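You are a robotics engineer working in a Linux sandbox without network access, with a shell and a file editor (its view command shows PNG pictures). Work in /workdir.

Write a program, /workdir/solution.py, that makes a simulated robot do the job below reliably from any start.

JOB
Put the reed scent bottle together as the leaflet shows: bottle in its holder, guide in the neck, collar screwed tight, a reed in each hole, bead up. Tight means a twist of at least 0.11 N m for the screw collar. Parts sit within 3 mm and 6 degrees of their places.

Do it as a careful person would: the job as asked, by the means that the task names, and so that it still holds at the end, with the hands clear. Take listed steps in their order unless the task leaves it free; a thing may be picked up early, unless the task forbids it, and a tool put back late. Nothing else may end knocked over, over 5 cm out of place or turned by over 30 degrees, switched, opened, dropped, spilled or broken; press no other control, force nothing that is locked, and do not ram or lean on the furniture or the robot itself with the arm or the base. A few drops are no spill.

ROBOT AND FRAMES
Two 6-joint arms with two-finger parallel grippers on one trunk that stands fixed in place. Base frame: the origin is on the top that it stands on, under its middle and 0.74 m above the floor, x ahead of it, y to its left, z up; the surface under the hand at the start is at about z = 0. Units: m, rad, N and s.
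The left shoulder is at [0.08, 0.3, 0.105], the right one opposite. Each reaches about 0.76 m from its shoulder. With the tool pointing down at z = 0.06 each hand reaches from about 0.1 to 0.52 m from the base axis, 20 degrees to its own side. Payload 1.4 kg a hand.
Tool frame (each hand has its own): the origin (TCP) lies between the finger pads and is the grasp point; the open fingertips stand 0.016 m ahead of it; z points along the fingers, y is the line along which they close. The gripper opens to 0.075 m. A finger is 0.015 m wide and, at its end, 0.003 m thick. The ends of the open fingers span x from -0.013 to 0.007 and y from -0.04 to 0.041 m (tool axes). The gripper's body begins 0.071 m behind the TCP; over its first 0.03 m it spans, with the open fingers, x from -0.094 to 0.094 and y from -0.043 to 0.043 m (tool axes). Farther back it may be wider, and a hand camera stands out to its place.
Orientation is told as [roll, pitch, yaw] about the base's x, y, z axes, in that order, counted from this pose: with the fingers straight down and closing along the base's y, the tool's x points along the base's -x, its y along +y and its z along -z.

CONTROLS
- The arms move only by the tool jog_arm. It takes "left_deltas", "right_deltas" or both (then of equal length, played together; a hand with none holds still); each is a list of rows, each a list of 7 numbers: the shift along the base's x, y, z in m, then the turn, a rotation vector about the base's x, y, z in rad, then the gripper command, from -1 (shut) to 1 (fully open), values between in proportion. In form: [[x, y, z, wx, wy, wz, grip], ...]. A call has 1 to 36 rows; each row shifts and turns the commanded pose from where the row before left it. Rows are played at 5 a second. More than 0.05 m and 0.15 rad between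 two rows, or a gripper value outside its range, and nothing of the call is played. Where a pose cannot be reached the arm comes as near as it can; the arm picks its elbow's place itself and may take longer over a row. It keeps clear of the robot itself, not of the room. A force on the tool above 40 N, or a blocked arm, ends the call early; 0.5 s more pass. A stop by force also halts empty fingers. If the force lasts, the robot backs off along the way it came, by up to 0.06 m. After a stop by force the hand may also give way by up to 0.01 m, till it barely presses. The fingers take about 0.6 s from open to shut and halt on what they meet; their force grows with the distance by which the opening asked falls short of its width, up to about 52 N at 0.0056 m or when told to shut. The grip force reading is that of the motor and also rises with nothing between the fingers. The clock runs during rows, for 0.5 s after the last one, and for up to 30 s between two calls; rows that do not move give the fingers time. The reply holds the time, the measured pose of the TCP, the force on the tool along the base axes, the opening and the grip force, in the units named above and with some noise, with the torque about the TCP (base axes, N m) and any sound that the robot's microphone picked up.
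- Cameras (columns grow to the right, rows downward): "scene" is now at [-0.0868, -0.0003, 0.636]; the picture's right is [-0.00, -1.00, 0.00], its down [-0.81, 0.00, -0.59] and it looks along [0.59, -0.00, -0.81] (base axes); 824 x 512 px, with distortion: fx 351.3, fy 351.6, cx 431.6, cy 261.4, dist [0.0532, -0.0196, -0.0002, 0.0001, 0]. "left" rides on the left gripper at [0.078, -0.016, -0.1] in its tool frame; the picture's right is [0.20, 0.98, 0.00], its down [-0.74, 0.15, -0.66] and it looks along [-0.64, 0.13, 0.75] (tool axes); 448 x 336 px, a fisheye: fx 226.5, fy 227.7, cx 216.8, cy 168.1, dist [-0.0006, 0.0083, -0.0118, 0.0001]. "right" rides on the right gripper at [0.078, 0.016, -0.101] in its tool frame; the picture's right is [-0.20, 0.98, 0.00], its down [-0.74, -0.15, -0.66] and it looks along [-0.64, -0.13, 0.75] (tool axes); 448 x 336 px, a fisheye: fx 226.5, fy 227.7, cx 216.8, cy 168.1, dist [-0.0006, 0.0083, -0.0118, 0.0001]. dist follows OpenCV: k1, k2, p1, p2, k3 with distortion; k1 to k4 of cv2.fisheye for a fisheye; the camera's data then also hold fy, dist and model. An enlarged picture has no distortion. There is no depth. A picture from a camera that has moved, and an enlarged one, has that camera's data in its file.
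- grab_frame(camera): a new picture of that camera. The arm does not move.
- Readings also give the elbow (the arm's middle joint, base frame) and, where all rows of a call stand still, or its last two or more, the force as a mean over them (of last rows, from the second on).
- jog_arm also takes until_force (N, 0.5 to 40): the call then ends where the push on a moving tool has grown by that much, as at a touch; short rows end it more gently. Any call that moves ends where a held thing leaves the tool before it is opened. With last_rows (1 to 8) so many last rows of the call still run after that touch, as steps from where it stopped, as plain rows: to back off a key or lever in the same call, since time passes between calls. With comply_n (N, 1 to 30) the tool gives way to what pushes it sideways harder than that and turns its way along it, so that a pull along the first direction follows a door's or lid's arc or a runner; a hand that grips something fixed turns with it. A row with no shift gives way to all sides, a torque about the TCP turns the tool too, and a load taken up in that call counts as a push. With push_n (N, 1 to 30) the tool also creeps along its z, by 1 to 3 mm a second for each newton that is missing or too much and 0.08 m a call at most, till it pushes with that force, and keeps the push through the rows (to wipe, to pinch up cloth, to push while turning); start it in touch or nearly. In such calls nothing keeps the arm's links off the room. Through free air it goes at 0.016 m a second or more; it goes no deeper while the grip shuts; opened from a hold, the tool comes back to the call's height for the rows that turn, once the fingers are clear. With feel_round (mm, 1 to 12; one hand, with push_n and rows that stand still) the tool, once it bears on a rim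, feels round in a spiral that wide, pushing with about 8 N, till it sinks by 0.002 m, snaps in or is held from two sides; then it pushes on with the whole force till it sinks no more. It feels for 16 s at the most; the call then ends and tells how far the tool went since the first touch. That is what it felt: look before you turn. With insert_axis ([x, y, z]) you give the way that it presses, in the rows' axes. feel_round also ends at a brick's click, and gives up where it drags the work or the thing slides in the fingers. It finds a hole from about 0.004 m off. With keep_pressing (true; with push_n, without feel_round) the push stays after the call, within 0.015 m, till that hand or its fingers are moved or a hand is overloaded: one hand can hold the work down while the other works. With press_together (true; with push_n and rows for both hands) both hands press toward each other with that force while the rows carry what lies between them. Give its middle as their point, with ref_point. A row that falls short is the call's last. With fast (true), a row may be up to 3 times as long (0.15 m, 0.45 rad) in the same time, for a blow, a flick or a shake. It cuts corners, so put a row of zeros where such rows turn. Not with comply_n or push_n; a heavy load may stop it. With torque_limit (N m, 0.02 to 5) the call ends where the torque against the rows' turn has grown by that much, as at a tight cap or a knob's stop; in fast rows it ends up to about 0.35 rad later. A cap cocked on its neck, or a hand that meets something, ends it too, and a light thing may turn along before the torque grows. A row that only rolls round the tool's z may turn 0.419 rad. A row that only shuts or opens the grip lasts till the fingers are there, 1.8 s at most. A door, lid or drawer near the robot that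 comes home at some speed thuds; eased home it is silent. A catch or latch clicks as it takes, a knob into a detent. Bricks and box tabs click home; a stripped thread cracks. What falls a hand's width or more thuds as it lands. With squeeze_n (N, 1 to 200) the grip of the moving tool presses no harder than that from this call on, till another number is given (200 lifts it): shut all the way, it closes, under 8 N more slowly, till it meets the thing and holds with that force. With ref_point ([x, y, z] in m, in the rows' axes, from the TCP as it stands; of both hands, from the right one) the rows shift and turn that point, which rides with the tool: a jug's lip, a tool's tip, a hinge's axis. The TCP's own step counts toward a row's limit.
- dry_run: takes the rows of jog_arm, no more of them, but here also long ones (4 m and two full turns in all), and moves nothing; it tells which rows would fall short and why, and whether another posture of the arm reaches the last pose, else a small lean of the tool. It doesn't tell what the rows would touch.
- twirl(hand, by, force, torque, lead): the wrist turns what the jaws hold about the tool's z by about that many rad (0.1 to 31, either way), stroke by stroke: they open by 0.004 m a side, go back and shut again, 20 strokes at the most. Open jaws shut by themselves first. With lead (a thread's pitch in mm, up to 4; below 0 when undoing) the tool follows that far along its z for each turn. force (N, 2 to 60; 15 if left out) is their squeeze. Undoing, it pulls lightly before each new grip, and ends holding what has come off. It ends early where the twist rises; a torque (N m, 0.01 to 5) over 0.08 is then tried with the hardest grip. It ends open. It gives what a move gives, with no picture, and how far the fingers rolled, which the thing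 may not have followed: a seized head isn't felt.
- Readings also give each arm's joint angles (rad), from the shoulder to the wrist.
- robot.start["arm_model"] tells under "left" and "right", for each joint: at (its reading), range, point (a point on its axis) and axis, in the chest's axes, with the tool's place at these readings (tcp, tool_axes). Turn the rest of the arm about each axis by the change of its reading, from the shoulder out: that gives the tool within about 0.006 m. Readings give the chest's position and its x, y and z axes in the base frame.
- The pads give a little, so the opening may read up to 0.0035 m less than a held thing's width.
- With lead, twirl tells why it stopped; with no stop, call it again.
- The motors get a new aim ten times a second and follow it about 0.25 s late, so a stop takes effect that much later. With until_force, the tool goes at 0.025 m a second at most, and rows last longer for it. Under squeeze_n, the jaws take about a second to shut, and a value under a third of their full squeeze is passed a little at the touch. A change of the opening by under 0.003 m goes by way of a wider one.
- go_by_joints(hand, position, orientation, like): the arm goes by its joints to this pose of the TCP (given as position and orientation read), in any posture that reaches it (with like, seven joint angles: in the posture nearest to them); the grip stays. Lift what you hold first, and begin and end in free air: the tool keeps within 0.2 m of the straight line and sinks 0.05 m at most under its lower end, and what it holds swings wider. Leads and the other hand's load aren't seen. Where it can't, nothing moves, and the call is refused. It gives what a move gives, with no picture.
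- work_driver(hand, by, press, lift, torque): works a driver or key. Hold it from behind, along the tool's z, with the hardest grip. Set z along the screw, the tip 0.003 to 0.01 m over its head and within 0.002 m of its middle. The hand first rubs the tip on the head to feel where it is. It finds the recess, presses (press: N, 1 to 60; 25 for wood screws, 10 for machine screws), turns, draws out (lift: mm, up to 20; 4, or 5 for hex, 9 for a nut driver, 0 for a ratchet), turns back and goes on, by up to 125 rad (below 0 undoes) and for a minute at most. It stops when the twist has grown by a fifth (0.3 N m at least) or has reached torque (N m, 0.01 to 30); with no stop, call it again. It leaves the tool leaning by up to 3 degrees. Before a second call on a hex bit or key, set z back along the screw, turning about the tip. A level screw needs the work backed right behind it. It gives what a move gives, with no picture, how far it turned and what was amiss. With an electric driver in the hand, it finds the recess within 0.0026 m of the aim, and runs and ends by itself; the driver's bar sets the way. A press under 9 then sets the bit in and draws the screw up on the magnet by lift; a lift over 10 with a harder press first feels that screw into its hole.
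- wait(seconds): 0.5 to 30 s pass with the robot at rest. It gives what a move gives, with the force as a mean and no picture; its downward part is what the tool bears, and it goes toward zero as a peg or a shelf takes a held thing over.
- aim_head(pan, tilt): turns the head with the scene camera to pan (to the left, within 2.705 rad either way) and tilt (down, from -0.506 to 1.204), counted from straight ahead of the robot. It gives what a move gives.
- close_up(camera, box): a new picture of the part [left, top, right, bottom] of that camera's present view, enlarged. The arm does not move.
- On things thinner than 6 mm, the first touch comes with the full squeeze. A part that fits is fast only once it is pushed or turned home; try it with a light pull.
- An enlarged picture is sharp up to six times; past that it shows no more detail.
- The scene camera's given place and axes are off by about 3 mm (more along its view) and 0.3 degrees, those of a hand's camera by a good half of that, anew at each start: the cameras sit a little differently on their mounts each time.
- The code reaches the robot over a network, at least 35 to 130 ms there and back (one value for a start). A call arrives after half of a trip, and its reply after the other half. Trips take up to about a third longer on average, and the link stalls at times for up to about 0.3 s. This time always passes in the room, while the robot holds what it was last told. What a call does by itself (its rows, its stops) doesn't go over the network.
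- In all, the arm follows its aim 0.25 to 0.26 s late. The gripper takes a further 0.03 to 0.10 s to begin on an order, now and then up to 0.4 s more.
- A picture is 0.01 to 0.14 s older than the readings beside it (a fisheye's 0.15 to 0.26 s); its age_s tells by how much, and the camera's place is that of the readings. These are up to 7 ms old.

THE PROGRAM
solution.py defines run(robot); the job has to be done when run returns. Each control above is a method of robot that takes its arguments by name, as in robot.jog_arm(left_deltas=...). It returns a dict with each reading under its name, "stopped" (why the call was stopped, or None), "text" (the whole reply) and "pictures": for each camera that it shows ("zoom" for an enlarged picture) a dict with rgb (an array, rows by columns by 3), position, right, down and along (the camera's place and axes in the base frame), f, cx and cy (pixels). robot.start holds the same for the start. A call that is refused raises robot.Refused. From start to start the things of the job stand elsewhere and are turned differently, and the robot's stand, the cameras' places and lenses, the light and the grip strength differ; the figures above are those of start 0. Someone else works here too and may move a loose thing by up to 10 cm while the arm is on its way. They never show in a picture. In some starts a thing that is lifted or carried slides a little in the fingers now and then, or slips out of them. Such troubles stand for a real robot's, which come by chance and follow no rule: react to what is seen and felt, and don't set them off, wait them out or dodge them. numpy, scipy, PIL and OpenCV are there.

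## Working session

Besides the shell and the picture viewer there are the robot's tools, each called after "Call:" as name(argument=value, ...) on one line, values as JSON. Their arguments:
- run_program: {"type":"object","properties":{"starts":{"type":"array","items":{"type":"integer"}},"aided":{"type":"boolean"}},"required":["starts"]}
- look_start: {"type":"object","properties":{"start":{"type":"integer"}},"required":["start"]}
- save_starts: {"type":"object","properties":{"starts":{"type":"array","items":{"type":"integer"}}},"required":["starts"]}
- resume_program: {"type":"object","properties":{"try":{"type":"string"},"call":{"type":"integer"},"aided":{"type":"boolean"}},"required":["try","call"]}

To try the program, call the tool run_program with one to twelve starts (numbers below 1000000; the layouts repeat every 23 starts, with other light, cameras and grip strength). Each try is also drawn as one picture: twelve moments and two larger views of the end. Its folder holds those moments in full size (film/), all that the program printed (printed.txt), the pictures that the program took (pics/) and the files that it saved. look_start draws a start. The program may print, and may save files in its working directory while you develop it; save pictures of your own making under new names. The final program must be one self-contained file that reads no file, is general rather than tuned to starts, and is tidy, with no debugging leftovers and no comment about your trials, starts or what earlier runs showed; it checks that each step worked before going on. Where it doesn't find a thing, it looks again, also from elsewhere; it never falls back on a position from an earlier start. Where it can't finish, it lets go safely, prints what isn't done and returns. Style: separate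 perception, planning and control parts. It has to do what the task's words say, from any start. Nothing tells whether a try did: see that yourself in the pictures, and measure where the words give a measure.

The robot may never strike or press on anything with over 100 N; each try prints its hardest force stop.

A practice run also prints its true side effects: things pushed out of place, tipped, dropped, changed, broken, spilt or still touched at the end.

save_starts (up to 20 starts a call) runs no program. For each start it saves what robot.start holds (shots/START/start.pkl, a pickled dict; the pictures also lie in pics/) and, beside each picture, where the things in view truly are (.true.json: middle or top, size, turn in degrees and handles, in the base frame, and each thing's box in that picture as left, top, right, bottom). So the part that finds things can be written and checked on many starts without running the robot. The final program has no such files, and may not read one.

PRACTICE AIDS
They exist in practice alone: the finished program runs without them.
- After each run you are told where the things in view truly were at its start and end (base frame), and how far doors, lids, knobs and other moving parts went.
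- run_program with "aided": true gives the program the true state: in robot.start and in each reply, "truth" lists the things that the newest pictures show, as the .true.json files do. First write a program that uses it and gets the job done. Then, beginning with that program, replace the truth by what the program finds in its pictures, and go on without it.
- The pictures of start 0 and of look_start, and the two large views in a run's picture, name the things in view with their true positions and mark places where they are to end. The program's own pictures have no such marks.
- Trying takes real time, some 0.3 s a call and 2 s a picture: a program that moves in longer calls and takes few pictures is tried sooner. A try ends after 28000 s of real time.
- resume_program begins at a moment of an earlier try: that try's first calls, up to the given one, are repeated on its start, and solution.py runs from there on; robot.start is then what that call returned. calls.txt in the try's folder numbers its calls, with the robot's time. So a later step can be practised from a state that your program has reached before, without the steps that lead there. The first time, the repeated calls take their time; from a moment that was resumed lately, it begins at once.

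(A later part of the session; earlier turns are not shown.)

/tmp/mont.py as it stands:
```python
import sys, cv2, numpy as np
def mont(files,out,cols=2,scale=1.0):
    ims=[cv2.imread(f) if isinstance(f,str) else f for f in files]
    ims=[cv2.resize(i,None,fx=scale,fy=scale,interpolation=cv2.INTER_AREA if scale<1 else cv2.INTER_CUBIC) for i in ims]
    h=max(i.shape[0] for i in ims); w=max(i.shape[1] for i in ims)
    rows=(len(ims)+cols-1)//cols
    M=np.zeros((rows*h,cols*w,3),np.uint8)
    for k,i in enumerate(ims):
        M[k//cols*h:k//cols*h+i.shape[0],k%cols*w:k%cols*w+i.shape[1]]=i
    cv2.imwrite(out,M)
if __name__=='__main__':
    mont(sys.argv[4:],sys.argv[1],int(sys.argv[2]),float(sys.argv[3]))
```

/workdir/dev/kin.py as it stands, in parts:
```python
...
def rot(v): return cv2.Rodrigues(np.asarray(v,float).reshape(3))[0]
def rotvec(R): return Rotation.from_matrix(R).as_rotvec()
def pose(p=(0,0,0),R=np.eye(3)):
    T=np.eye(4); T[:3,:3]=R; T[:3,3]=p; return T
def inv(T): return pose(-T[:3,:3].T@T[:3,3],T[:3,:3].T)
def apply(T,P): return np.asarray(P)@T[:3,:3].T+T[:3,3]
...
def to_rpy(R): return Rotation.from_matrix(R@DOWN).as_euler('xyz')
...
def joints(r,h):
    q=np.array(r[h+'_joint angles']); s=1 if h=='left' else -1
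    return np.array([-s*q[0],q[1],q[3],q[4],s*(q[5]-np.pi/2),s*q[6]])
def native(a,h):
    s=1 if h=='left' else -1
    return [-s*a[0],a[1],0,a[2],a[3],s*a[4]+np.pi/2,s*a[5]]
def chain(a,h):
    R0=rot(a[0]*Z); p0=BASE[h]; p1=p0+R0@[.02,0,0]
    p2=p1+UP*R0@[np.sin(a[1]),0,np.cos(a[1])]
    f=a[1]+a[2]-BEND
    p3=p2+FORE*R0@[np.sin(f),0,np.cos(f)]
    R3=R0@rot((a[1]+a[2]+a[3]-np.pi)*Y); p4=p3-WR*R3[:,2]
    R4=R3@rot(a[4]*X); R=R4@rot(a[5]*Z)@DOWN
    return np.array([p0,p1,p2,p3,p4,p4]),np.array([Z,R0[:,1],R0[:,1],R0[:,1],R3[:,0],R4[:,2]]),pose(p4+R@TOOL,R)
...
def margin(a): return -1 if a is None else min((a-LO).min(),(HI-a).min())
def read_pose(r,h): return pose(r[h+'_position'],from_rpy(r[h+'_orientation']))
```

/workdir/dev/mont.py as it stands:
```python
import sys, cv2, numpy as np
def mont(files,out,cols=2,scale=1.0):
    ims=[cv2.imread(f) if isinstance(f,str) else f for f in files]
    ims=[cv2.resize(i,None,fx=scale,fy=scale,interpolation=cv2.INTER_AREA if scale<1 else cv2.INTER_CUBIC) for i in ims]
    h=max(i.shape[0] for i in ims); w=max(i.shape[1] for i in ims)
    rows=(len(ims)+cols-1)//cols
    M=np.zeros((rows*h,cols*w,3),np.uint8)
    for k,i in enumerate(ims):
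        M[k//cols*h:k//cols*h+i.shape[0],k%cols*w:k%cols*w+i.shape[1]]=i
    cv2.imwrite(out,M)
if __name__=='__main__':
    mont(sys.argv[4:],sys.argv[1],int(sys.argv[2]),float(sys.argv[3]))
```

View /tmp/m1.png

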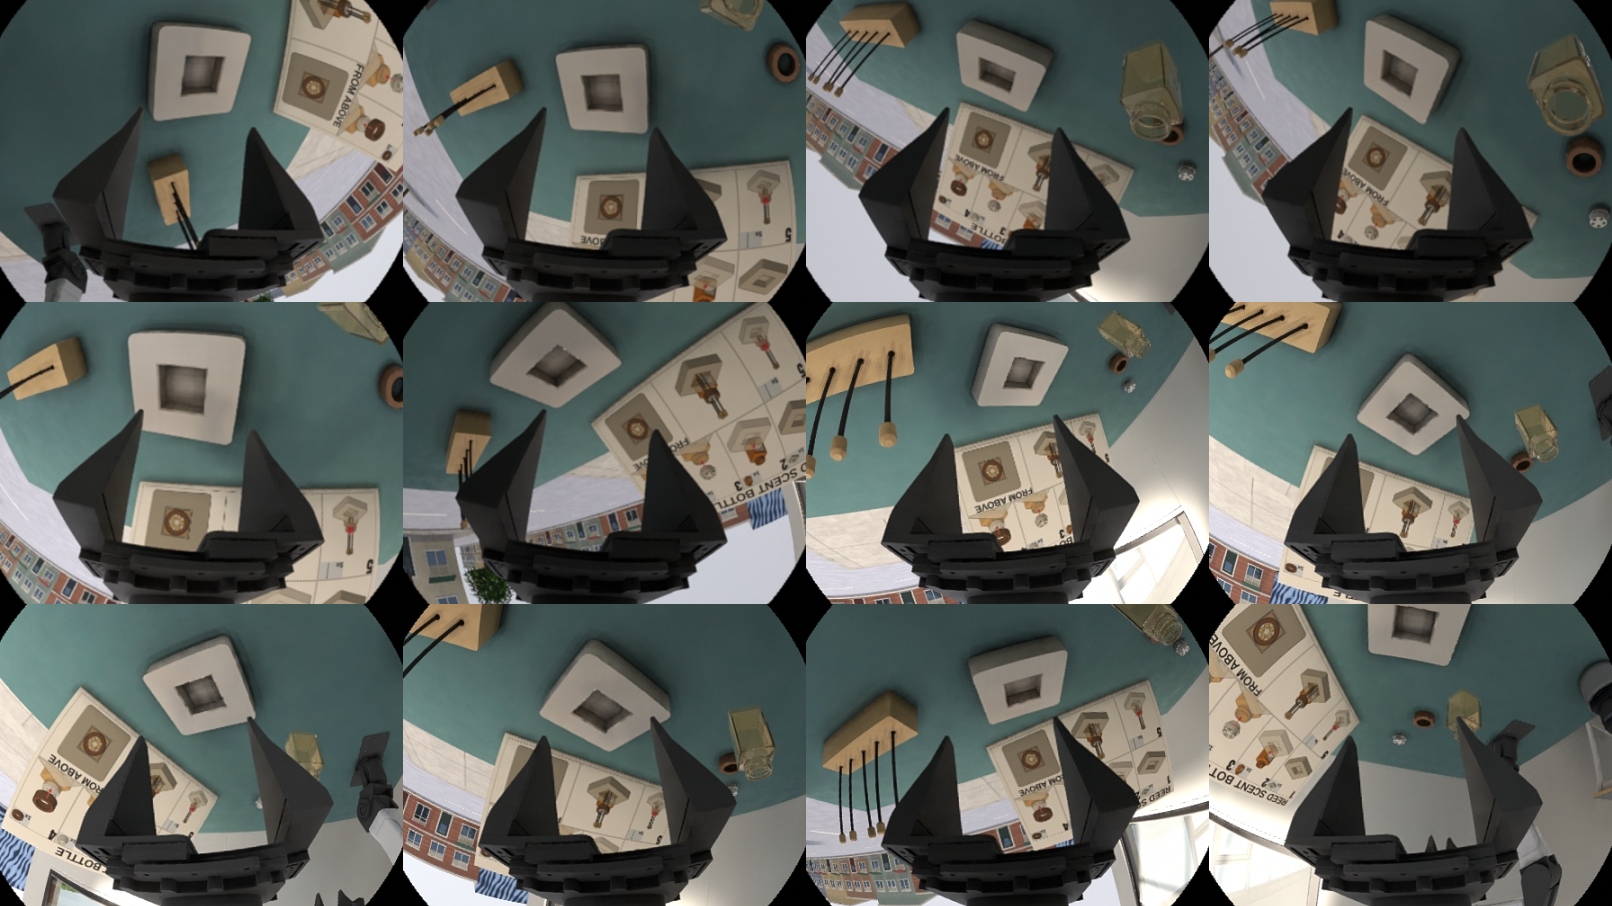

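```bash
cd /workdir; cat > dev/vis0.py <<'E'
import sys; sys.path.insert(0,'/workdir/dev')
from kin import *
from scipy.ndimage import map_coordinates
from scipy.optimize import least_squares
class View:
    def __init__(s,p):
        s.rgb=p['rgb']; s.img=p['rgb'].astype(np.float32)
        u,_,vt=np.linalg.svd(np.c_[p['right'],p['down'],p['along']])
        s.T=pose(p['position'],u@vt); s.f=np.array([p['f'],p.get('fy',p['f'])]); s.c=np.array([p['cx'],p['cy']])
        s.dist=np.array(p.get('dist',[0]*5),float); s.fish=p.get('model')=='fisheye'
    def pix(s,Pc):
        k=s.dist
        if s.fish:
            r=np.hypot(Pc[...,0],Pc[...,1])+1e-12; t=np.arctan2(r,Pc[...,2]); t2=t*t
            return Pc[...,:2]*(t*(1+t2*(k[0]+t2*(k[1]+t2*(k[2]+t2*k[3]))))/r)[...,None]*s.f+s.c
        n=Pc[...,:2]/Pc[...,2:]; r2=(n*n).sum(-1,keepdims=True)
        return n*(1+r2*(k[0]+r2*k[1]))*s.f+s.c
    def project(s,P): return s.pix(apply(inv(s.T),P))
    def ray(s,uv):
        uv=np.asarray(uv,np.float64).reshape(-1,1,2); K=np.array([[s.f[0],0,s.c[0]],[0,s.f[1],s.c[1]],[0,0,1]])
        n=(cv2.fisheye.undistortPoints(uv,K,s.dist) if s.fish else cv2.undistortPoints(uv,K,s.dist)).reshape(-1,2)
        d=np.c_[n,np.ones(len(n))]@s.T[:3,:3].T; return d/np.linalg.norm(d,axis=1,keepdims=True)
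    def onplane(s,uv,z):
        d=s.ray(uv); return s.T[:3,3]+d*((z-s.T[2,3])/d[:,2:])
def search(v,uv,n,w):
    t=np.arange(-w-1,w+1.01,.5); tan=n[:,::-1]*[1,-1]
    G=uv[:,None,None]+t[None,:,None,None]*n[:,None,None]+np.array([-1.,0,1])[None,None,:,None]*tan[:,None,None]
    G=G.reshape(len(uv),-1,2).astype(np.float32)
    prof=cv2.remap(v.img,G[...,0],G[...,1],cv2.INTER_CUBIC,borderMode=cv2.BORDER_REPLICATE).reshape(len(uv),len(t),3,3).mean(2)
    g=np.linalg.norm(prof[:,3:]-prof[:,:-3],axis=2); tt=(t[3:]+t[:-3])/2
    k=np.argmax((g*np.exp(-.5*(tt/w)**2))[:,1:-1],1)+1; i=np.arange(len(uv))
    a,b,c=g[i,k-1],g[i,k],g[i,k+1]
    return tt[k]+.5*np.clip(.5*(a-c)/np.minimum(a-2*b+c,-1e-6),-1,1),b
def fit(v,model,x0,sig,widths=(12,6,3,2,2)):
    """model(x)->(Pcam,Pcam_ahead)"""
    x=np.array(x0,float); x0=x.copy()
    for w in widths:
        P,Q=model(x); uv=v.pix(P); t=v.pix(Q)-uv; t/=np.linalg.norm(t,axis=1,keepdims=True); n=t[:,::-1]*[1,-1]
        d,g=search(v,uv,n,w); ok=(g>4)&(uv>2).all(1)&(uv<np.array(v.rgb.shape[1::-1])-3).all(1); tgt=uv+n*d[:,None]
        f=lambda y:np.r_[(((v.pix(model(x0+y*sig)[0])-tgt)*n).sum(1))[ok]/(.15*w),y]
        x=x0+sig*least_squares(f,(x-x0)/sig,loss='cauchy').x
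    r=((v.pix(model(x)[0])-tgt)*n).sum(1)
    return x,np.median(np.abs(r[ok])),np.mean(ok&(np.abs(r)<1))
def draw(v,uv,scale=1,img=None,col=(0,0,255)):
    im=cv2.resize(np.ascontiguousarray(v.rgb[...,::-1]),None,fx=scale,fy=scale,interpolation=cv2.INTER_CUBIC) if img is None else img
    for p in uv:
        if np.abs(p).max()<1e4: cv2.circle(im,tuple(np.int32(((p+.5)*scale-.5)*16)),12,col,-1,cv2.LINE_AA,4)
    return im
def circle(r,z,a0=0,a1=2*np.pi,n=48,c=(0,0)):
    a=np.linspace(a0,a1,n,endpoint=False); f=lambda a:np.c_[c[0]+r*np.cos(a),c[1]+r*np.sin(a),np.full(n,z)]
    return f(a),f(a+1e-3)
def square(h,z,ext,sides=range(4),n=14):
    P=[];Q=[]
    for k in sides:
        R=rot(k*np.pi/2*Z); p=np.c_[np.full(n,h),np.linspace(-ext,ext,n),np.full(n,z)]
        P.append(p@R.T); Q.append((p+[0,1e-4,0])@R.T)
    return np.vstack(P),np.vstack(Q)
def join(parts,T): return apply(T,np.vstack([p[0] for p in parts])),apply(T,np.vstack([p[1] for p in parts]))
E
cat > dev/t3.py <<'E'
from vis0 import *
import pickle, json
from mont import mont
np.set_printoptions(precision=2,suppress=True,linewidth=200)
def load(f):
    p=json.load(open(f+'.json')); p['rgb']=cv2.imread(f+'.png')[...,::-1].copy(); return View(p)
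sets=[]
st=json.load(open('/workdir/shots/6/pics/000_scene.true.json'))['things']
sets.append(({t['name']:t for t in st},{n:load(f'/workdir/runs/003_start6/pics/00{k}_zoom') for n,k in (('diffuser bottle',5),('screw collar',6),('reed guide',7),('bottle holder',8),('reed rack',9))}))
for run in ('005_start0','005_start23'):
    st,log=pickle.load(open(f'/workdir/runs/{run}/log.pkl','rb'))
    sets.append(({t['name']:t for t in st['truth']},{e['kind'][5:]:View(e['r']['pictures']['zoom']) for e in log if e['kind'].startswith('zoom')}))
if __name__=='__main__':
  ims=[]
  for tr,vs in sets:
    v=vs['bottle holder']; c=np.array(tr['bottle holder']['centre'])*[1,1,0]
    def m(x): return join([square(x[3],.032,.048,(0,1,3) ),square(x[8],.032,.048,(2,)),square(x[4],.032,.022),square(x[5],x[6],.02,(0,1,3)),square(x[5],x[7],.02,(0,))],inv(v.T)@pose(c+[x[0],x[1],0],rot(x[2]*Z)))
    x,e,q=fit(v,m,[0,0,0,.06,.028,.026,.029,.008,.06],np.array([.005,.005,.02,.001,.001,.001,.002,.002,.0001]),(24,12,6,3,2,2)); print('holder',x*1000,e,q); ims.append(draw(v,v.pix(m(x)[0])))
    v=vs['screw collar']; c=np.array(tr['screw collar']['centre'])*[1,1,0]; d=v.T[:3,3]-c; az=np.arctan2(d[1],d[0])
    def m(x): return join([circle(x[2],.019),circle(x[3],x[4],az-1.4,az+1.4),circle(x[3],x[5],az-1.4,az+1.4),circle(x[6],.019,az-1.4,az+1.4),circle(x[6],.019,az+2.4,az+3.8,16),circle(x[2],x[7],az+2.2,az+4)],inv(v.T)@pose(c+[x[0],x[1],0]))
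    x,e,q=fit(v,m,[0,0,.016,.0245,.0175,0,.023,.016],np.array([.005,.005,.0003,.0003,.0003,.0003,.0003,.0003]),(30,20,12,6,3,3,2,2)); print('collar',x*1000,e,q); ims.append(draw(v,v.pix(m(x)[0])))
    v=vs['reed guide']; c=np.array(tr['reed guide']['centre'])*[1,1,0]; d=v.T[:3,3]-c; az=np.arctan2(d[1],d[0]); yaw=np.radians(tr['reed guide']['yaw'])
    g=cv2.GaussianBlur(v.img.min(2),(0,0),2); w=g>.8*np.percentile(g,99); ys,xs=np.nonzero(w); c=v.onplane([xs.mean(),ys.mean()],.022)[0]*[1,1,0]
    def m(x): return join([circle(x[2],.022),circle(x[3],x[4],az-1.7,az+1.7)]+[circle(x[5],.022,n=20,c=x[6]*np.array([np.cos(x[7]+k*1.256637),np.sin(x[7]+k*1.256637)])) for k in range(5)]+[circle(x[8],x[9],az+1.6,az+4.7,n=12,c=x[6]*np.array([np.cos(x[7]+k*1.256637),np.sin(x[7]+k*1.256637)])) for k in range(5)],inv(v.T)@pose(c+[x[0],x[1],0]))
    best=max((fit(v,m,[0,0,.015,.0185,.009,.004,.010,yaw+k*np.pi/10,.0025,.020],np.array([.005,.005,.0003,.0003,.001,.0003,.0003,.1,.0003,.0005]),(20,12,6,3,3,2,2)) for k in range(4)),key=lambda r:r[2])
    x,e,q=best; print('guide',x*1000,np.degrees(x[7]-yaw),e,q); ims.append(draw(v,v.pix(m(x)[0])))
  mont([i[:,max(0,i.shape[1]//2-270):i.shape[1]//2+270] for i in ims[:6]],'/tmp/m1.png',3,1)
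E
cd dev; python3 t3.py
```

```text
holder [ 0.79 -3.27 -5.48 60.55 25.52 25.54 31.93 13.19 58.67] 0.119053490481066 0.8214285714285714
collar [ 2.2  -4.48 16.12 24.4  17.43  1.05 25.54 19.  ] 0.16145735163269564 0.8671875
guide [   0.42   -0.03   15.46   18.46    9.55    4.27   10.4  -755.23    2.61   20.55] 35.72823454632708 0.15080381769941215 0.9765625
holder [ 3.3  -3.33 -1.63 60.2  25.57 25.57 32.   14.07 59.01] 0.09652890036277209 0.9166666666666666
collar [ 4.76 -2.6  16.18 24.45 17.34  0.87 25.56 19.01] 0.2100261288826743 0.87109375
guide [   0.17    0.09   15.5    18.49    9.46    4.26   10.43 2426.5     2.61   20.45] 36.028411982089814 0.17824060077659842 0.92578125
holder [ 1.25  1.57  2.85 60.42 25.69 25.67 32.05 13.54 59.32] 0.10871396395507216 0.9285714285714286
collar [ 1.82  3.45 16.3  24.57 17.25  0.75 25.77 19.02] 0.22359508157733113 0.8515625
guide [   0.37    0.7    15.61   18.57    9.33    4.28   10.51 2431.93    2.65   20.42] 36.33926833065701 0.23154669877117828 0.90625
```

View /tmp/m1.png

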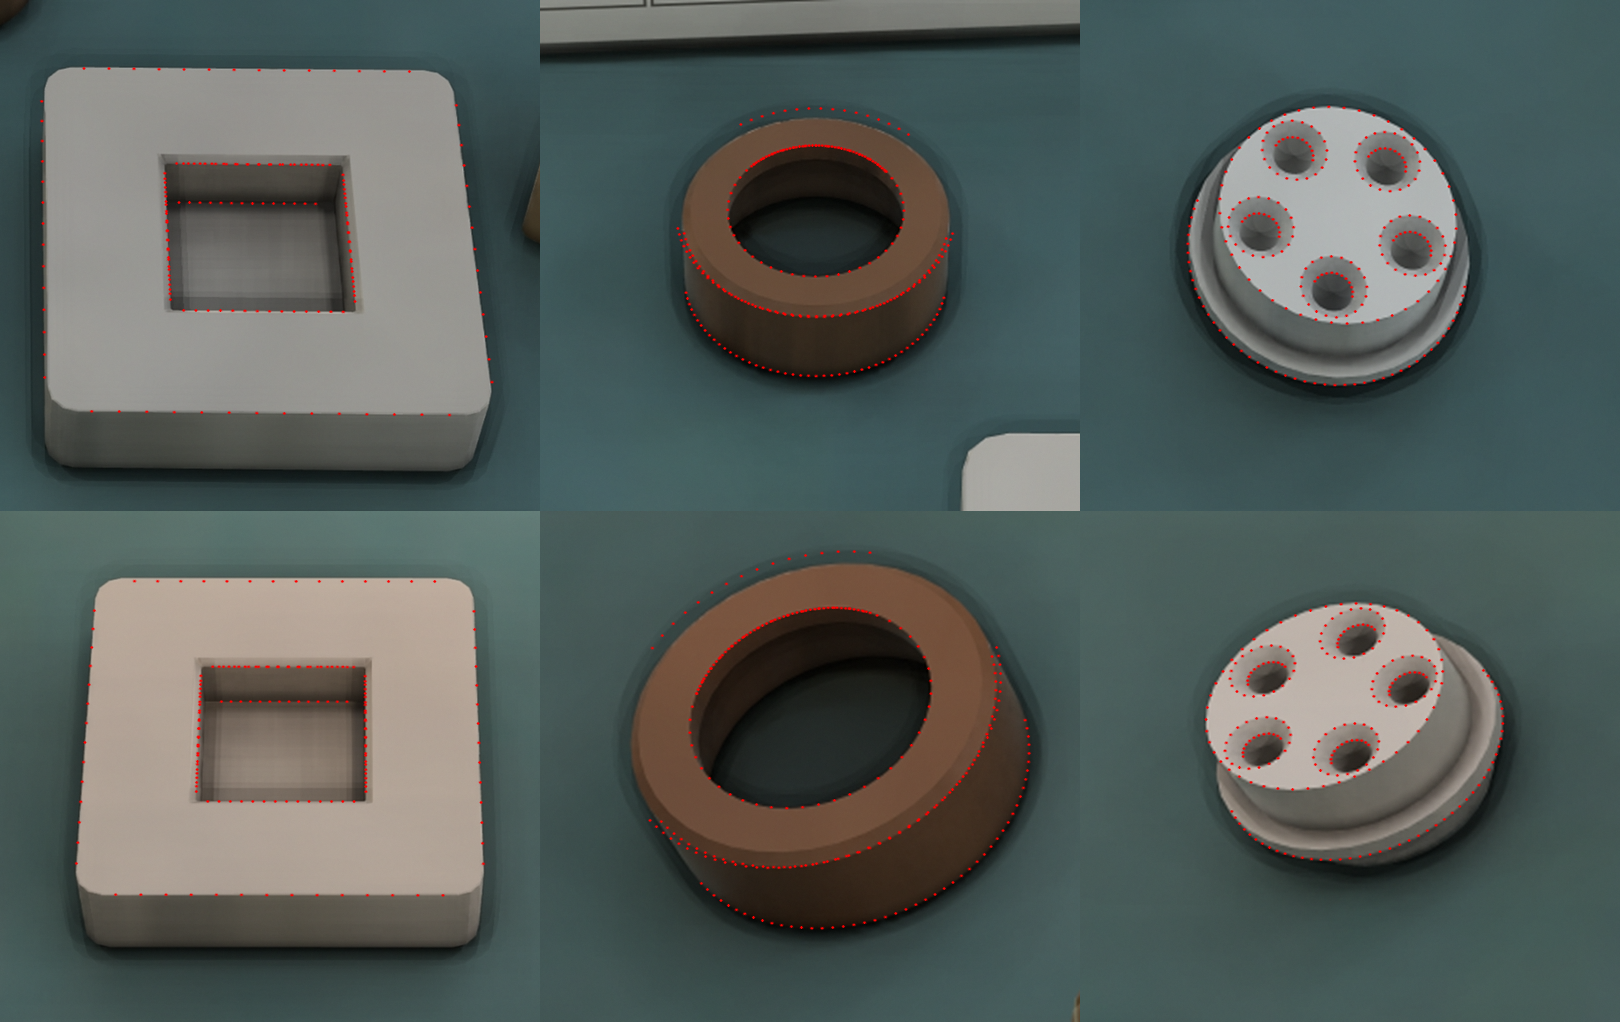

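```bash
cd /workdir; cat > dev/t4.py <<'E'
from t3 import *
for tr,vs in sets:
    v=vs['bottle holder']; c=np.array(tr['bottle holder']['centre'])*[1,1,0]
    def m(x): return join([square(x[3],.032,.048)],inv(v.T)@pose(c+[x[0],x[1],0],rot(x[2]*Z)))
    x,e,q=fit(v,m,[0,0,0,.06],np.array([.005,.005,.02,.001]),(24,12,6,3,2,2)); T=inv(v.T)@pose(c+[x[0],x[1],0],rot(x[2]*Z)); print(x*1000)
    def m(x): return join([square(x[0],.032,.024,(0,1,3)),square(x[1],x[2],.022,(0,1,3)),square(x[1],x[3],.02,(0,)),square(x[4],0.032,.02,(2,))],T)
    x,e,q=fit(v,m,[.0276,.0257,.030,.012,.0275],np.array([.0003,.0003,.0003,.002,.0003]),(5,3,2,2)); print('  ',x*1000,e,q)
def coarse(v,uv,n,w):
    g=cv2.GaussianBlur(v.img,(0,0),1.2); gx=cv2.Sobel(g,-1,1,0)/8; gy=cv2.Sobel(g,-1,0,1)/8
    gx=np.pad(gx[...,0],200); gy=np.pad(gy[...,0],200); S=np.zeros((2*w+1,2*w+1))
    for (x,y),(a,b) in zip(np.int32(uv.round()+200),n):
        if min(x,y)>w and y+w<gx.shape[0] and x+w<gx.shape[1]: S+=np.clip(a*gx[y-w:y+w+1,x-w:x+w+1]+b*gy[y-w:y+w+1,x-w:x+w+1],-4,4)
    k=np.unravel_index(S.argmax(),S.shape); return np.array(k[::-1])-w
data=[]; ims=[]
for run in ('005_start0','005_start23'):
    st,log=pickle.load(open(f'/workdir/runs/{run}/log.pkl','rb'))
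    H=pose([.35,.02,0])
    for e in log:
        if e['kind']!='view': continue
        h=e['h']; v=View(e['pic']); Tt=read_pose(e['r'],h); M=inv(Tt)@v.T
        parts=[square(.06,.032,.048),square(.0257,.030,.022)]
        def m(x): return join(parts,inv(pose(x[:3],rot(x[3:])))@inv(v.T)@H)
        P,Q=m(np.zeros(6)); uv=v.pix(P); t=v.pix(Q)-uv; t/=np.linalg.norm(t,axis=1,keepdims=True); n=t[:,::-1]*[1,-1]
        n*=np.sign(((uv.mean(0)-uv)*n).sum(1))[:,None]; n[56:]*=-1
        s=coarse(v,uv,n,40); r0=v.ray(uv.mean(0))[0]@v.T[:3,:3]; r1=v.ray(uv.mean(0)+s)[0]@v.T[:3,:3]
        x,err,q=fit(v,m,np.r_[0,0,0,np.cross(r1,r0)],np.array([.02]*3+[.1]*3),(6,4,3,2,1.5,1.5))
        true=v.T@pose(x[:3],rot(x[3:]))@inv(M); a=ik(Tt,h)
        data.append((run,h,a,Tt,true,ik(e['cmd'],h) if 'cmd' in e else None,q))
        b=ik(true,h)
        print(run[4:],h[0],'q',np.round(a,1),'dp',np.round((true[:3,3]-Tt[:3,3])*1000,1),'dr',np.round(np.degrees(rotvec(true[:3,:3]@Tt[:3,:3].T)),1),'dq',np.round((b-a)*1000) if b is not None else None,round(err,2),round(q,2))
        ims.append(draw(v,v.pix(m(x)[0])))
pickle.dump(data,open('/workdir/dev/err.pkl','wb'))
mont(ims[::6],'/tmp/m1.png',4,.9)
E
cd dev; python3 t4.py | cut -c1-170 | awk 'NR<=6 || NR%2==0'
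```

```text
[ 1.99 -3.56 -5.51 59.88]
   [27.6  25.62 30.21 11.46 26.71] 0.14583345902902842 0.9642857142857143
[ 4.56 -3.35 -1.18 60.23]
   [27.68 25.64 30.3  12.31 26.84] 0.15602658656423563 0.9196428571428571
[ 2.45  1.57  3.03 60.45]
   [27.78 25.73 30.44 11.87 26.97] 0.1790678702845221 0.8928571428571429
start0 l q [-0.9 -0.5  2.1  0.8  0.3  0.2] dp [ 0.8 -1.2  1.2] dr [ 0.7 -1.   0.1] dq [-17.   7.  -5.  -0.  28.   3.] 0.12 0.98
start0 l q [-0.5  0.4  1.2  1.5 -0.3  0.2] dp [ 3.  -1.8 -1.4] dr [ 1.  -0.8  0. ] dq [ -9.  12. -16.  -1.  23.   8.] 0.16 0.92
start0 l q [-0.5 -0.4  2.2  0.7 -0.3 -0.8] dp [-1.7 -1.2  1. ] dr [ 0.6 -0.5  0.7] dq [-24.  -8.   2.  -3.  32.  22.] 0.14 0.99
start0 l q [-0.8 -0.4  2.1  0.9  0.4  0.8] dp [ 1.2 -0.5  2.9] dr [ 0.4 -0.7  0.1] dq [ -9.   3. -11.   6.  17.   3.] 0.1 1.0
start0 l q [-0.5 -0.3  2.2  0.7 -0.3  0.7] dp [ 2.4  1.6 -0.1] dr [ 0.8 -0.5  0.3] dq [-1.  3. -6.  3. 18. -6.] 0.11 0.99
start0 l q [-0.9  0.5  1.   1.4  0.1 -0.9] dp [-4.3 -3.9  0.7] dr [ 0.5 -0.8  0.2] dq [-21.  -1.   3.  -3.  21.  20.] 0.14 1.0
start0 l q [-0.8  0.5  1.   1.4 -0.1 -0.4] dp [-0.8 -4.6  0.4] dr [ 0.6 -0.9  0.2] dq [-17.   8. -14.   0.  21.  18.] 0.09 0.97
start0 l q [-0.9  0.   1.7  0.9  0.4 -0.1] dp [-1.2 -3.7  1.1] dr [ 0.8 -0.7 -0. ] dq [-20.  12. -13.   8.  24.  10.] 0.09 1.0
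start0 l q [-1.   0.5  1.1  1.4  0.2 -0.4] dp [-2.3 -4.5 -0.8] dr [ 0.4 -1.3  0.1] dq [-21.   4.   2.  -8.  26.  19.] 0.12 0.96
start0 r q [ 1.   0.   1.7  1.  -0.2  0.4] dp [ -1.6 -10.4  -5. ] dr [-1.2  1.9 -1.5] dq [-21.  -0.  10.  28.  14. -12.] 0.1 1.0
start0 r q [ 0.9  0.4  1.1  1.5 -0.1  0. ] dp [-0.4 -8.8 -0.7] dr [-1.1  1.2 -2. ] dq [-18.  -1.   6.  25.   2. -18.] 0.09 0.95
start0 r q [ 0.9 -0.3  2.   0.8 -0.1 -0.7] dp [-2.2 -6.9 -6.8] dr [-0.7  1.9 -1.2] dq [-17.  -2.  18.  15.  13. -14.] 0.12 1.0
start0 r q [ 0.9  0.4  1.3  1.4 -0.   0.4] dp [-1.2 -9.4 -1.9] dr [-1.4  1.4 -1.6] dq [-16.   1.   8.  25.   4. -12.] 0.09 0.97
start0 r q [ 1.   0.3  1.5  1.1 -0.3 -0.1] dp [-1.3 -9.9 -4.8] dr [-0.9  1.5 -1.5] dq [-18.  -6.  22.  14.  11. -12.] 0.08 0.98
start0 r q [ 1.1 -0.1  2.2  0.5 -0.3  1.1] dp [  1.1 -11.7  -5.5] dr [-1.2  1.7 -1.1] dq [-29.  -4.   9.  27.  19.   2.] 0.12 0.96
start0 r q [ 0.7 -0.1  2.1  0.7  0.3  1.4] dp [ -0.7 -11.3  -6. ] dr [-1.1  2.7 -1.2] dq [-32.  12.  -9.  47.  18.   3.] 0.13 0.97
start0 r q [0.8 0.2 1.2 1.2 0.3 1.1] dp [ -0.6 -12.5  -5.2] dr [-1.8  2.3 -1.7] dq [-22.   6.  -3.  44.   4. -10.] 0.15 0.79
start0 r q [ 0.9 -0.   2.   0.7 -0.1 -0.5] dp [-2.8 -7.3 -6.2] dr [-0.8  1.9 -0.9] dq [-15.   1.  14.  18.  14. -10.] 0.11 1.0
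start23 l q [-0.9 -0.5  2.1  0.8  0.3  0.2] dp [ 3.6 -0.5 -3.1] dr [ 0.6 -1.2  0.2] dq [ -6.   5.  14. -24.  24.  -6.] 0.15 0.98
start23 l q [-0.5  0.4  1.2  1.5 -0.3  0.2] dp [ 1.4 -1.7 -5.6] dr [ 1.3 -1.1 -0.1] dq [-15.   0.  15. -23.  31.  11.] 0.16 1.0
start23 l q [-0.5 -0.4  2.2  0.7 -0.3 -0.8] dp [ 0.9 -3.4 -2. ] dr [ 0.6 -0.7  0.8] dq [-29.   1.  11. -26.  39.  27.] 0.15 0.92
start23 l q [-0.8 -0.4  2.1  0.9  0.4  0.8] dp [ 2.3  1.4 -1.6] dr [ 0.4 -0.7  0. ] dq [  2.  -2.  11. -15.  11.  -8.] 0.12 0.99
start23 l q [-0.5 -0.3  2.2  0.7 -0.3  0.7] dp [ 2.2  1.2 -4.2] dr [ 0.9 -0.5  0.2] dq [ -3.   5.   8. -11.  19.  -5.] 0.11 0.98
start23 l q [-0.9  0.5  1.   1.4  0.1 -0.9] dp [-1.  -4.3 -2.2] dr [ 0.5 -0.9  0.2] dq [-16.   6.   5. -13.  22.  14.] 0.14 1.0
start23 l q [-0.8  0.5  1.   1.4 -0.1 -0.4] dp [ 0.6 -3.3 -3.4] dr [ 0.5 -1.2  0.1] dq [-13.  -1.  15. -24.  22.  12.] 0.12 0.98
start23 l q [-0.9  0.   1.7  1.   0.4 -0.1] dp [ 1.3 -2.1 -1.3] dr [ 0.9 -0.9 -0.1] dq [-11.  11.  -2.  -7.  23.  -0.] 0.1 0.99
start23 l q [-1.   0.5  1.1  1.4  0.2 -0.4] dp [ 0.5 -4.  -3.5] dr [ 0.7 -1.3  0. ] dq [-15.  11.   3. -13.  28.  12.] 0.13 0.97
start23 r q [ 1.   0.1  1.7  1.  -0.2  0.4] dp [ 1.4 -8.8 -6. ] dr [-1.2  1.8 -1.5] dq [-25.  10.   3.  23.  14.  -8.] 0.11 0.98
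start23 r q [ 0.9  0.4  1.1  1.5 -0.1  0. ] dp [ 3.3 -7.7 -1.2] dr [-1.5  1.4 -2.3] dq [-23.  23. -26.  40.   1. -17.] 0.09 0.99
start23 r q [ 0.9 -0.3  2.   0.8 -0.1 -0.7] dp [ 1.4 -6.6 -7.3] dr [-0.7  2.  -1.4] dq [-27.   9.  10.  13.  17.  -8.] 0.15 1.0
start23 r q [ 1.   0.4  1.3  1.4 -0.   0.4] dp [ 1.8 -7.4 -2.7] dr [-1.8  1.5 -1.7] dq [-19.  22. -17.  36.   2. -11.] 0.11 0.92
start23 r q [ 1.   0.3  1.5  1.1 -0.3 -0.1] dp [ 2.4 -8.9 -5.3] dr [-1.1  1.5 -1.5] dq [-24.   8.   6.  18.  11.  -6.] 0.12 0.96
start23 r q [ 1.1 -0.1  2.2  0.5 -0.3  1.1] dp [ 2.4 -8.8 -7.1] dr [-1.2  1.4 -1.4] dq [-24.  13.   3.  17.   9.  -5.] 0.13 0.96
start23 r q [ 0.7 -0.1  2.1  0.7  0.3  1.4] dp [ 0.5 -8.5 -5.9] dr [-1.3  2.6 -1.5] dq [-24.  23. -18.  44.   8.  -7.] 0.13 0.94
start23 r q [0.8 0.3 1.2 1.2 0.3 1.1] dp [  1.7 -10.4  -5.9] dr [-1.7  2.4 -1.9] dq [-23.  18. -15.  44.   4. -14.] 0.12 0.76
start23 r q [ 0.9 -0.   2.   0.7 -0.1 -0.5] dp [-0.8 -6.5 -6.4] dr [-1.1  1.8 -1.3] dq [-15.  11.   3.  22.   8. -13.] 0.13 0.98
```

```bash
cd /workdir; cat > dev/t5.py <<'E'
from vis0 import *
import pickle
np.set_printoptions(precision=1,suppress=True,linewidth=200)
data=pickle.load(open('/workdir/dev/err.pkl','rb'))
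def grav(a,h):
    P,A,T=chain(a,h); cs=[(P[1]+P[2])/2,(P[2]+P[3])/2,(P[3]+P[4])/2,P[4]+.06*T[:3,2]]; ms=[1.4,1.0,.45,.9]; first=[1,2,3,5]
    return np.array([sum(m*9.81*np.dot(np.cross(c-P[j],-Z),A[j]) for c,m,f in zip(cs,ms,first) if f>=j) for j in range(6)])
for run in ('005_start0','005_start23'):
  for h in BASE:
    D=[d for d in data if d[0]==run and d[1]==h and d[6]>.85]
    G=[grav(d[2],h) for d in D]
    for name,use in (('offs',(1,0,0,0)),('offs+mount',(1,1,0,0)),('offs+mount+flex',(1,1,1,0)),('offs+mount+sign',(1,1,0,1)),('all',(1,1,1,1))):
        sig=np.r_[[.03*use[0]]*6,[.002*use[1]]*3,[.005*use[1]]*3,[.01*use[2]]*6,[.01*use[3]]*6]
        def res(y):
            x=y*sig; out=[]
            for d,g in zip(D,G):
                T=fk(d[2]+x[:6]+x[12:18]*g+x[18:24]*np.tanh(g/.05),h)@pose(x[6:9],rot(x[9:12]))
                out.append(np.r_[(T[:3,3]-d[4][:3,3])/.0005,rotvec(T[:3,:3]@d[4][:3,:3].T)/.003])
            return np.r_[np.ravel(out),y]
        s=least_squares(res,np.zeros(24)); r=s.fun[:-24].reshape(-1,6)
        print(run[4:],h[0],'%-16s'%name,'rms mm',r[:,:3].std(0)*.5,'mrad',r[:,3:].std(0)*3,(s.x*sig*1000)[sig>0])
E
cd dev; python3 t5.py
```

```text
start0 l offs             rms mm [2.1 1.6 1. ] mrad [4.4 3.8 4.8] [-12.8   4.8  -5.9  -1.1  23.   10.4]
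start0 l offs+mount       rms mm [0.8 0.7 0.6] mrad [2.8 3.6 5.1] [ -6.1  -3.5  17.2 -14.3  17.8   4.4  -4.   -1.7  -2.9  -4.7  -1.    0.3]
start0 l offs+mount+flex  rms mm [0.8 0.7 0.6] mrad [3.2 3.1 5. ] [ -6.   -6.9  25.6 -14.4  17.7   4.3  -4.1  -1.7  -2.1  -4.7  -0.3   0.4  -0.    0.2  -1.9   5.7  10.7   0. ]
start0 l offs+mount+sign  rms mm [0.7 0.7 0.7] mrad [3.3 3.2 5. ] [ -6.1  -3.7  14.5 -22.2  18.2   4.5  -4.1  -1.7  -2.4  -4.3  -1.1   0.4  -0.   -0.4   1.6   9.9   1.3   0. ]
start0 l all              rms mm [0.7 0.7 0.6] mrad [3.4 3.1 4.9] [ -6.   -6.4  21.8 -22.   18.    4.4  -4.1  -1.8  -2.   -4.4  -0.5   0.4  -0.    0.2  -1.6   4.5   3.7   0.   -0.   -0.7   2.4   8.5   1.2   0. ]
start0 r offs             rms mm [1.5 1.7 1.1] mrad [4.4 5.3 4.4] [-20.2   1.8   5.9  28.    9.8 -12.4]
start0 r offs+mount       rms mm [0.6 0.7 1.3] mrad [3.4 3.8 4.3] [-19.4  12.5  -2.   26.5   5.3 -12.2   2.6   1.3  -1.9  -4.9  -3.5  -0. ]
start0 r offs+mount+flex  rms mm [0.5 0.5 0.9] mrad [4.3 2.9 4.3] [-19.5  12.3 -71.2  31.9   4.5 -12.4   2.7   1.6  -0.7  -5.8  -3.8  -0.1  -0.    0.2  12.7   1.    4.7   0. ]
start0 r offs+mount+sign  rms mm [0.6 0.7 1.3] mrad [3.4 3.8 4.3] [-19.4  11.3  -1.8  23.1   5.3 -12.2   2.6   1.3  -1.9  -4.9  -3.5  -0.    0.    1.3  -0.2   3.4  -0.    0. ]
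start0 r all              rms mm [0.5 0.5 0.9] mrad [4.3 2.9 4.3] [-19.5  10.9 -65.7  28.8   4.5 -12.4   2.7   1.6  -0.7  -5.8  -3.9  -0.1  -0.    0.2  13.1   0.8   4.3  -0.    0.    1.2  -7.3   3.3   0.1   0. ]
start23 l offs             rms mm [1.1 1.8 0.7] mrad [4.8 4.4 5.3] [-10.1   3.2  11.3 -18.4  24.8   5.7]
start23 l offs+mount       rms mm [0.7 0.9 0.7] mrad [4.4 4.  5.3] [ -8.5  -6.3  18.7 -15.   18.6   4.5  -3.    0.8   1.5  -6.2  -0.7  -0.3]
start23 l offs+mount+flex  rms mm [0.7 0.9 0.6] mrad [4.7 3.4 5.1] [ -8.4  -9.5  37.3 -16.6  18.6   4.4  -3.    0.7   2.3  -6.1   0.1  -0.3  -0.    0.2  -3.8   7.6   8.    0. ]
start23 l offs+mount+sign  rms mm [0.6 0.9 0.7] mrad [4.7 3.4 5.2] [ -8.5  -6.1  16.1 -25.   19.1   4.6  -3.    0.7   1.9  -5.7  -0.8  -0.3  -0.   -0.7   1.8  11.7   0.9   0. ]
start23 l all              rms mm [0.6 0.9 0.6] mrad [4.8 3.2 5.1] [ -8.4  -8.7  32.8 -25.7  18.9   4.5  -3.1   0.7   2.3  -5.8  -0.   -0.3   0.    0.2  -3.6   6.4   2.5  -0.   -0.   -1.    3.6   9.9   1.    0. ]
start23 r offs             rms mm [1.  1.  1.5] mrad [4.5 4.4 3.8] [-22.4  14.1  -5.2  28.7   8.1 -11.7]
start23 r offs+mount       rms mm [0.8 0.9 1.6] mrad [3.9 4.  3.7] [-21.3  16.5  -4.7  25.    5.3 -12.2   0.7   0.3  -1.1  -3.7   0.3   0.3]
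start23 r offs+mount+flex  rms mm [0.8 0.7 1.1] mrad [5.1 3.4 3.8] [-21.3  22.3 -72.4  30.2   4.5 -12.4   0.9   0.5  -0.8  -4.8  -0.    0.2   0.   -0.6  12.9  -5.9  -4.2   0. ]
start23 r offs+mount+sign  rms mm [0.8 0.8 1.6] mrad [4.2 3.8 3.7] [-21.3  15.1  -4.   21.4   5.4 -12.3   0.7   0.3  -1.2  -3.9   0.4   0.3   0.    1.7  -0.4   3.   -0.8   0. ]
start23 r all              rms mm [0.8 0.7 1.1] mrad [5.2 3.3 3.8] [-21.3  20.1 -66.5  27.    4.6 -12.4   0.9   0.5  -0.8  -4.9   0.    0.2   0.   -0.6  13.2  -6.4   1.5  -0.    0.    2.2  -7.4   3.1  -1.    0. ]
```

```bash
cd /workdir; cat > solution.py <<'E'
import sys; sys.path.insert(0,'/workdir/dev')
from vis0 import *
import pickle
def run(robot):
    log=[]; h='left'
    def goj(h,T):
        robot.go_by_joints(hand=h,position=list(T[:3,3]),orientation=list(to_rpy(T[:3,:3])),like=native(ik(T,h),h)); return robot.wait(seconds=1.5)
    robot.jog_arm(left_deltas=[[0,0,.02,0,-.1,0,1]]*5)
    robot.aim_head(pan=.5,tilt=.8)
    v=View(robot.grab_frame(camera='scene')['pictures']['scene']); eye=v.T[:3,3]
    rng=np.random.default_rng(0)
    for name,ax in (('y',1),('x',0)):
        best=None
        for k in range(20000):
            p=rng.uniform([.2,-.05,.15],[.4,.2,.35]); d=eye-p; d/=np.linalg.norm(d); d*=rng.choice([-1,1]); u=np.cross(d,rng.normal(size=3)); u/=np.linalg.norm(u)
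            R=np.c_[np.cross(d,u),d,u] if ax==1 else np.c_[d,np.cross(u,d),u]
            T=pose(p,R); a=ik(T,h)
            if margin(a)>.1 and (best is None or abs(a[4])+abs(u@(BASE[h]-p)+.4)<best[0]): best=(abs(a[4])+abs(u@(BASE[h]-p)+.4),T)
        T=best[1]; r=goj(h,T)
        for g in (1,-1):
            robot.jog_arm(left_deltas=[[0]*6+[g]]); r=robot.wait(seconds=.5)
            for c,rad in ((apply(T,[0,0,-.09]),.15),(apply(T,[0,0,-.02]),.06))[(g<0):]:
                uv=v.project(c); s=rad*v.f[0]/np.linalg.norm(c-eye)
                log.append((name,g,r,robot.close_up(camera='scene',box=[int(x) for x in np.r_[uv-s,uv+s]])['pictures']['zoom']))
    goj(h,pose([.25,.1,.17],rot(-.8*Z)@rot(-.2*Y)@DOWN))
    for g in (-1,-.6,1):
        robot.jog_arm(left_deltas=[[0]*6+[g]]); r=robot.wait(seconds=.5)
        log.append(('own',g,r,robot.close_up(camera='left',box=[130,80,310,220])['pictures']['zoom']))
    pickle.dump(log,open('log.pkl','wb'))
E
cat > dev/t6.py <<'E'
from vis0 import *
import pickle,glob
from mont import mont
log=pickle.load(open(sorted(glob.glob('/workdir/runs/*/log.pkl'))[-1],'rb')); ims=[]
for name,g,r,p in log:
    v=View(p); a=ik(read_pose(r,'left'),'left'); T=fk(a+np.array([-7,-5,18,-15,18,4.5])/1000,'left')
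    im=np.ascontiguousarray((255*(v.rgb[...,::-1]/255.)**.55).astype(np.uint8))
    if name!='own':
        step=.02 if v.f[0]<1000 else .01
        for u in np.arange(-.1,.101,step):
            for z in np.arange(-.24,.021,step):
                q=v.project(apply(T,[u,0,z] if name=='y' else [0,u,z])); cv2.circle(im,tuple(np.int32(q)),2,(0,0,255) if abs(u)<1e-6 or abs(z)<1e-6 else (0,255,255),-1)
    else:
        w=r['left_grip_width']; Tr=read_pose(r,'left')
        for y in (-w/2,w/2):
            for z in (0,.016): cv2.circle(im,tuple(np.int32(v.project(apply(Tr,[0,y,z])))),2,(0,0,255),-1)
    print(name,g,r['left_grip_width'],v.f,im.shape); ims.append(im)
mont(ims,'/tmp/m1.png',3,1)
E
```

```text
(no output)
```

Call:
run_program(starts=[5])

```text
start 5: the program crashed; ended at 10 s after 4 calls; force stops 0; side effects: none; picture: runs/006_start5/film.png
truly, at the start (base frame, m): diffuser bottle middle [0.263, 0.083, 0.044], turned -85.0 degrees; reed guide middle [0.359, -0.024, 0.011], turned 50.0 degrees; diffuser reed middle [0.341, -0.311, 0.089], turned -97.0 degrees; diffuser reed middle [0.336, -0.345, 0.089], turned -97.0 degrees; diffuser reed middle [0.332, -0.378, 0.089], turned -97.0 degrees; diffuser reed middle [0.328, -0.412, 0.089], turned -97.0 degrees; diffuser reed middle [0.324, -0.446, 0.089], turned -97.0 degrees; screw collar middle [0.035, -0.134, 0.01], turned -171.0 degrees; reed rack middle [0.334, -0.378, 0.022], turned -97.0 degrees
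truly, at the end (base frame, m): diffuser bottle middle [0.263, 0.083, 0.044], turned -85.0 degrees; reed guide middle [0.359, -0.024, 0.011], turned 50.0 degrees; diffuser reed middle [0.341, -0.311, 0.089], turned -97.0 degrees; diffuser reed middle [0.336, -0.345, 0.089], turned -97.0 degrees; diffuser reed middle [0.332, -0.378, 0.089], turned -97.0 degrees; diffuser reed middle [0.328, -0.412, 0.089], turned -97.0 degrees; diffuser reed middle [0.324, -0.446, 0.089], turned -97.0 degrees; reed rack middle [0.334, -0.378, 0.022], turned -97.0 degrees
Traceback (most recent call last):
  File "solution.py", line 19, in run
    T=best[1]; r=goj(h,T)
                 ~~~^^^^^
  File "solution.py", line 7, in goj
    robot.go_by_joints(hand=h,position=list(T[:3,3]),orientation=list(to_rpy(T[:3,:3])),like=native(ik(T,h),h)); return robot.wait(seconds=1.5)
    ~~~~~~~~~~~~~~~~~~^^^^^^^^^^^^^^^^^^^^^^^^^^^^^^^^^^^^^^^^^^^^^^^^^^^^^^^^^^^^^^^^^^^^^^^^^^^^^^^^^^^^^^^^^
Refused: it found no way there; nothing moved
```

```bash
cd /workdir/dev; python3 t6.py
```

```text
Traceback (most recent call last):
  File "/workdir/dev/t6.py", line 5, in <module>
    for name,g,r,p in log:
        ^^^^^^^^^^
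ValueError: too many values to unpack (expected 4)
```

View /tmp/m1.png

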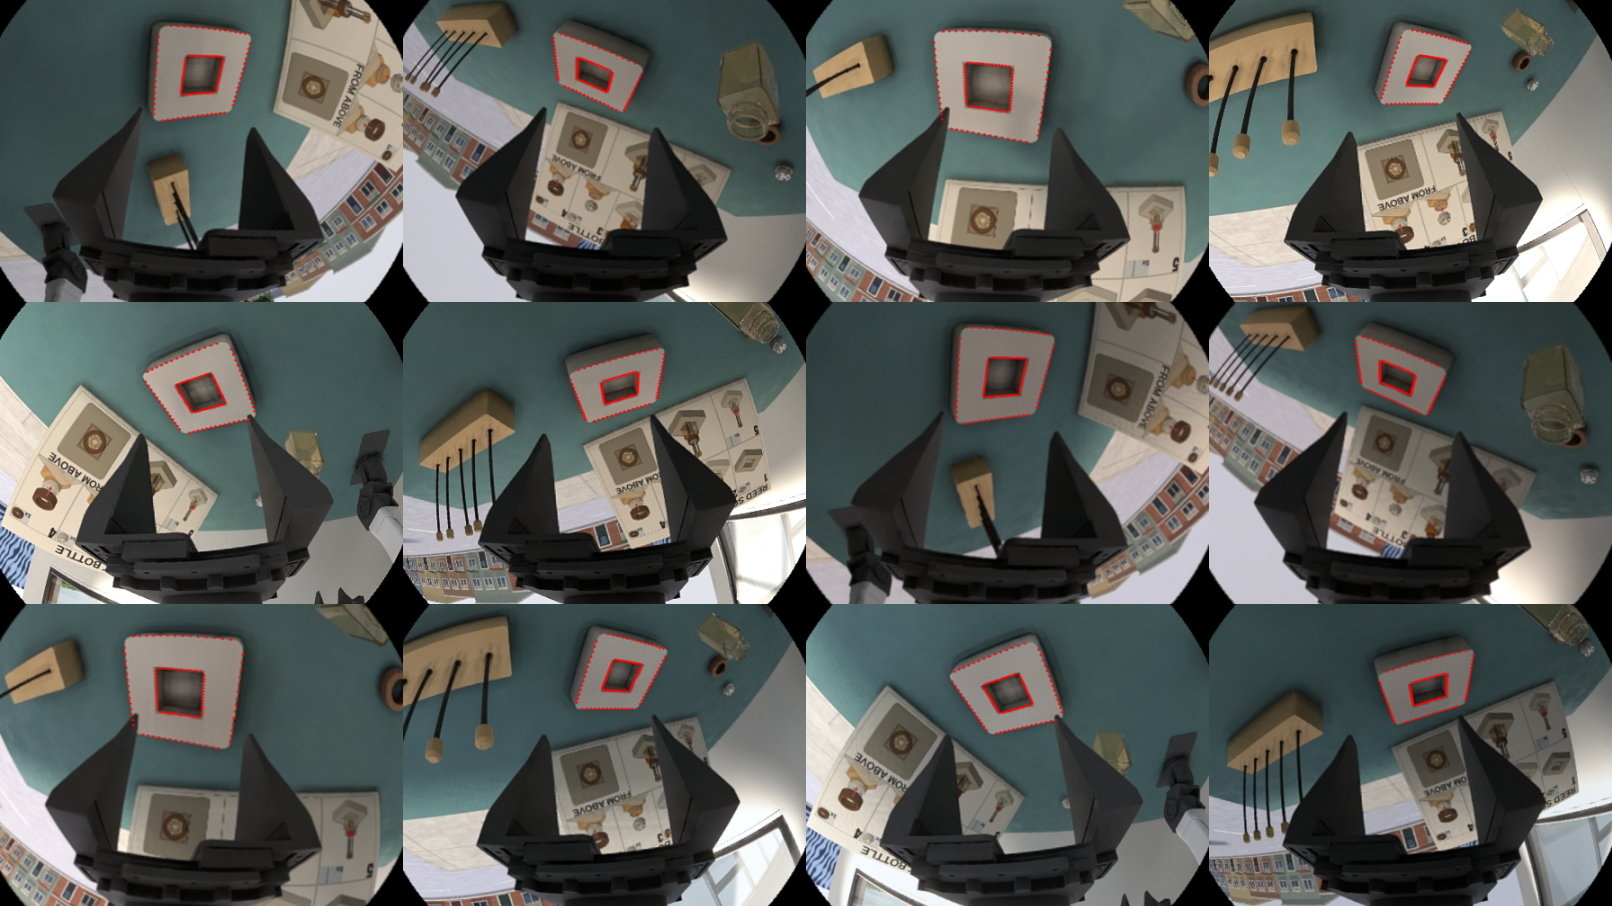

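```bash
cd /workdir; python3 - <<'E'
s=open('solution.py').read()
a=s.index("    def goj"); b=s.index("    robot.aim_head")
s=s[:a]+'''    cmd=[ik(read_pose(robot.start,h),h)]
    def goj(h,T):
        b=ik(T,h); n=int(np.abs(b-cmd[0]).max()/.06)+2; Ts=[fk(x,h) for x in np.linspace(cmd[0],b,n)]; cmd[0]=b
        rows=[list(B[:3,3]-A[:3,3])+list(rotvec(B[:3,:3]@A[:3,:3].T))+[1] for A,B in zip(Ts,Ts[1:])]
        for k in range(0,len(rows),36): r=robot.jog_arm(left_deltas=rows[k:k+36]); print(r['stopped'])
        r=robot.wait(seconds=1.5); print(np.round(joints(r,h)-b,2)); return r
    goj(h,pose([.38,.29,.25],rot(-.7*Y)@DOWN))
'''+s[b:]
open('solution.py','w').write(s)
E
```

```text
(no output)
```

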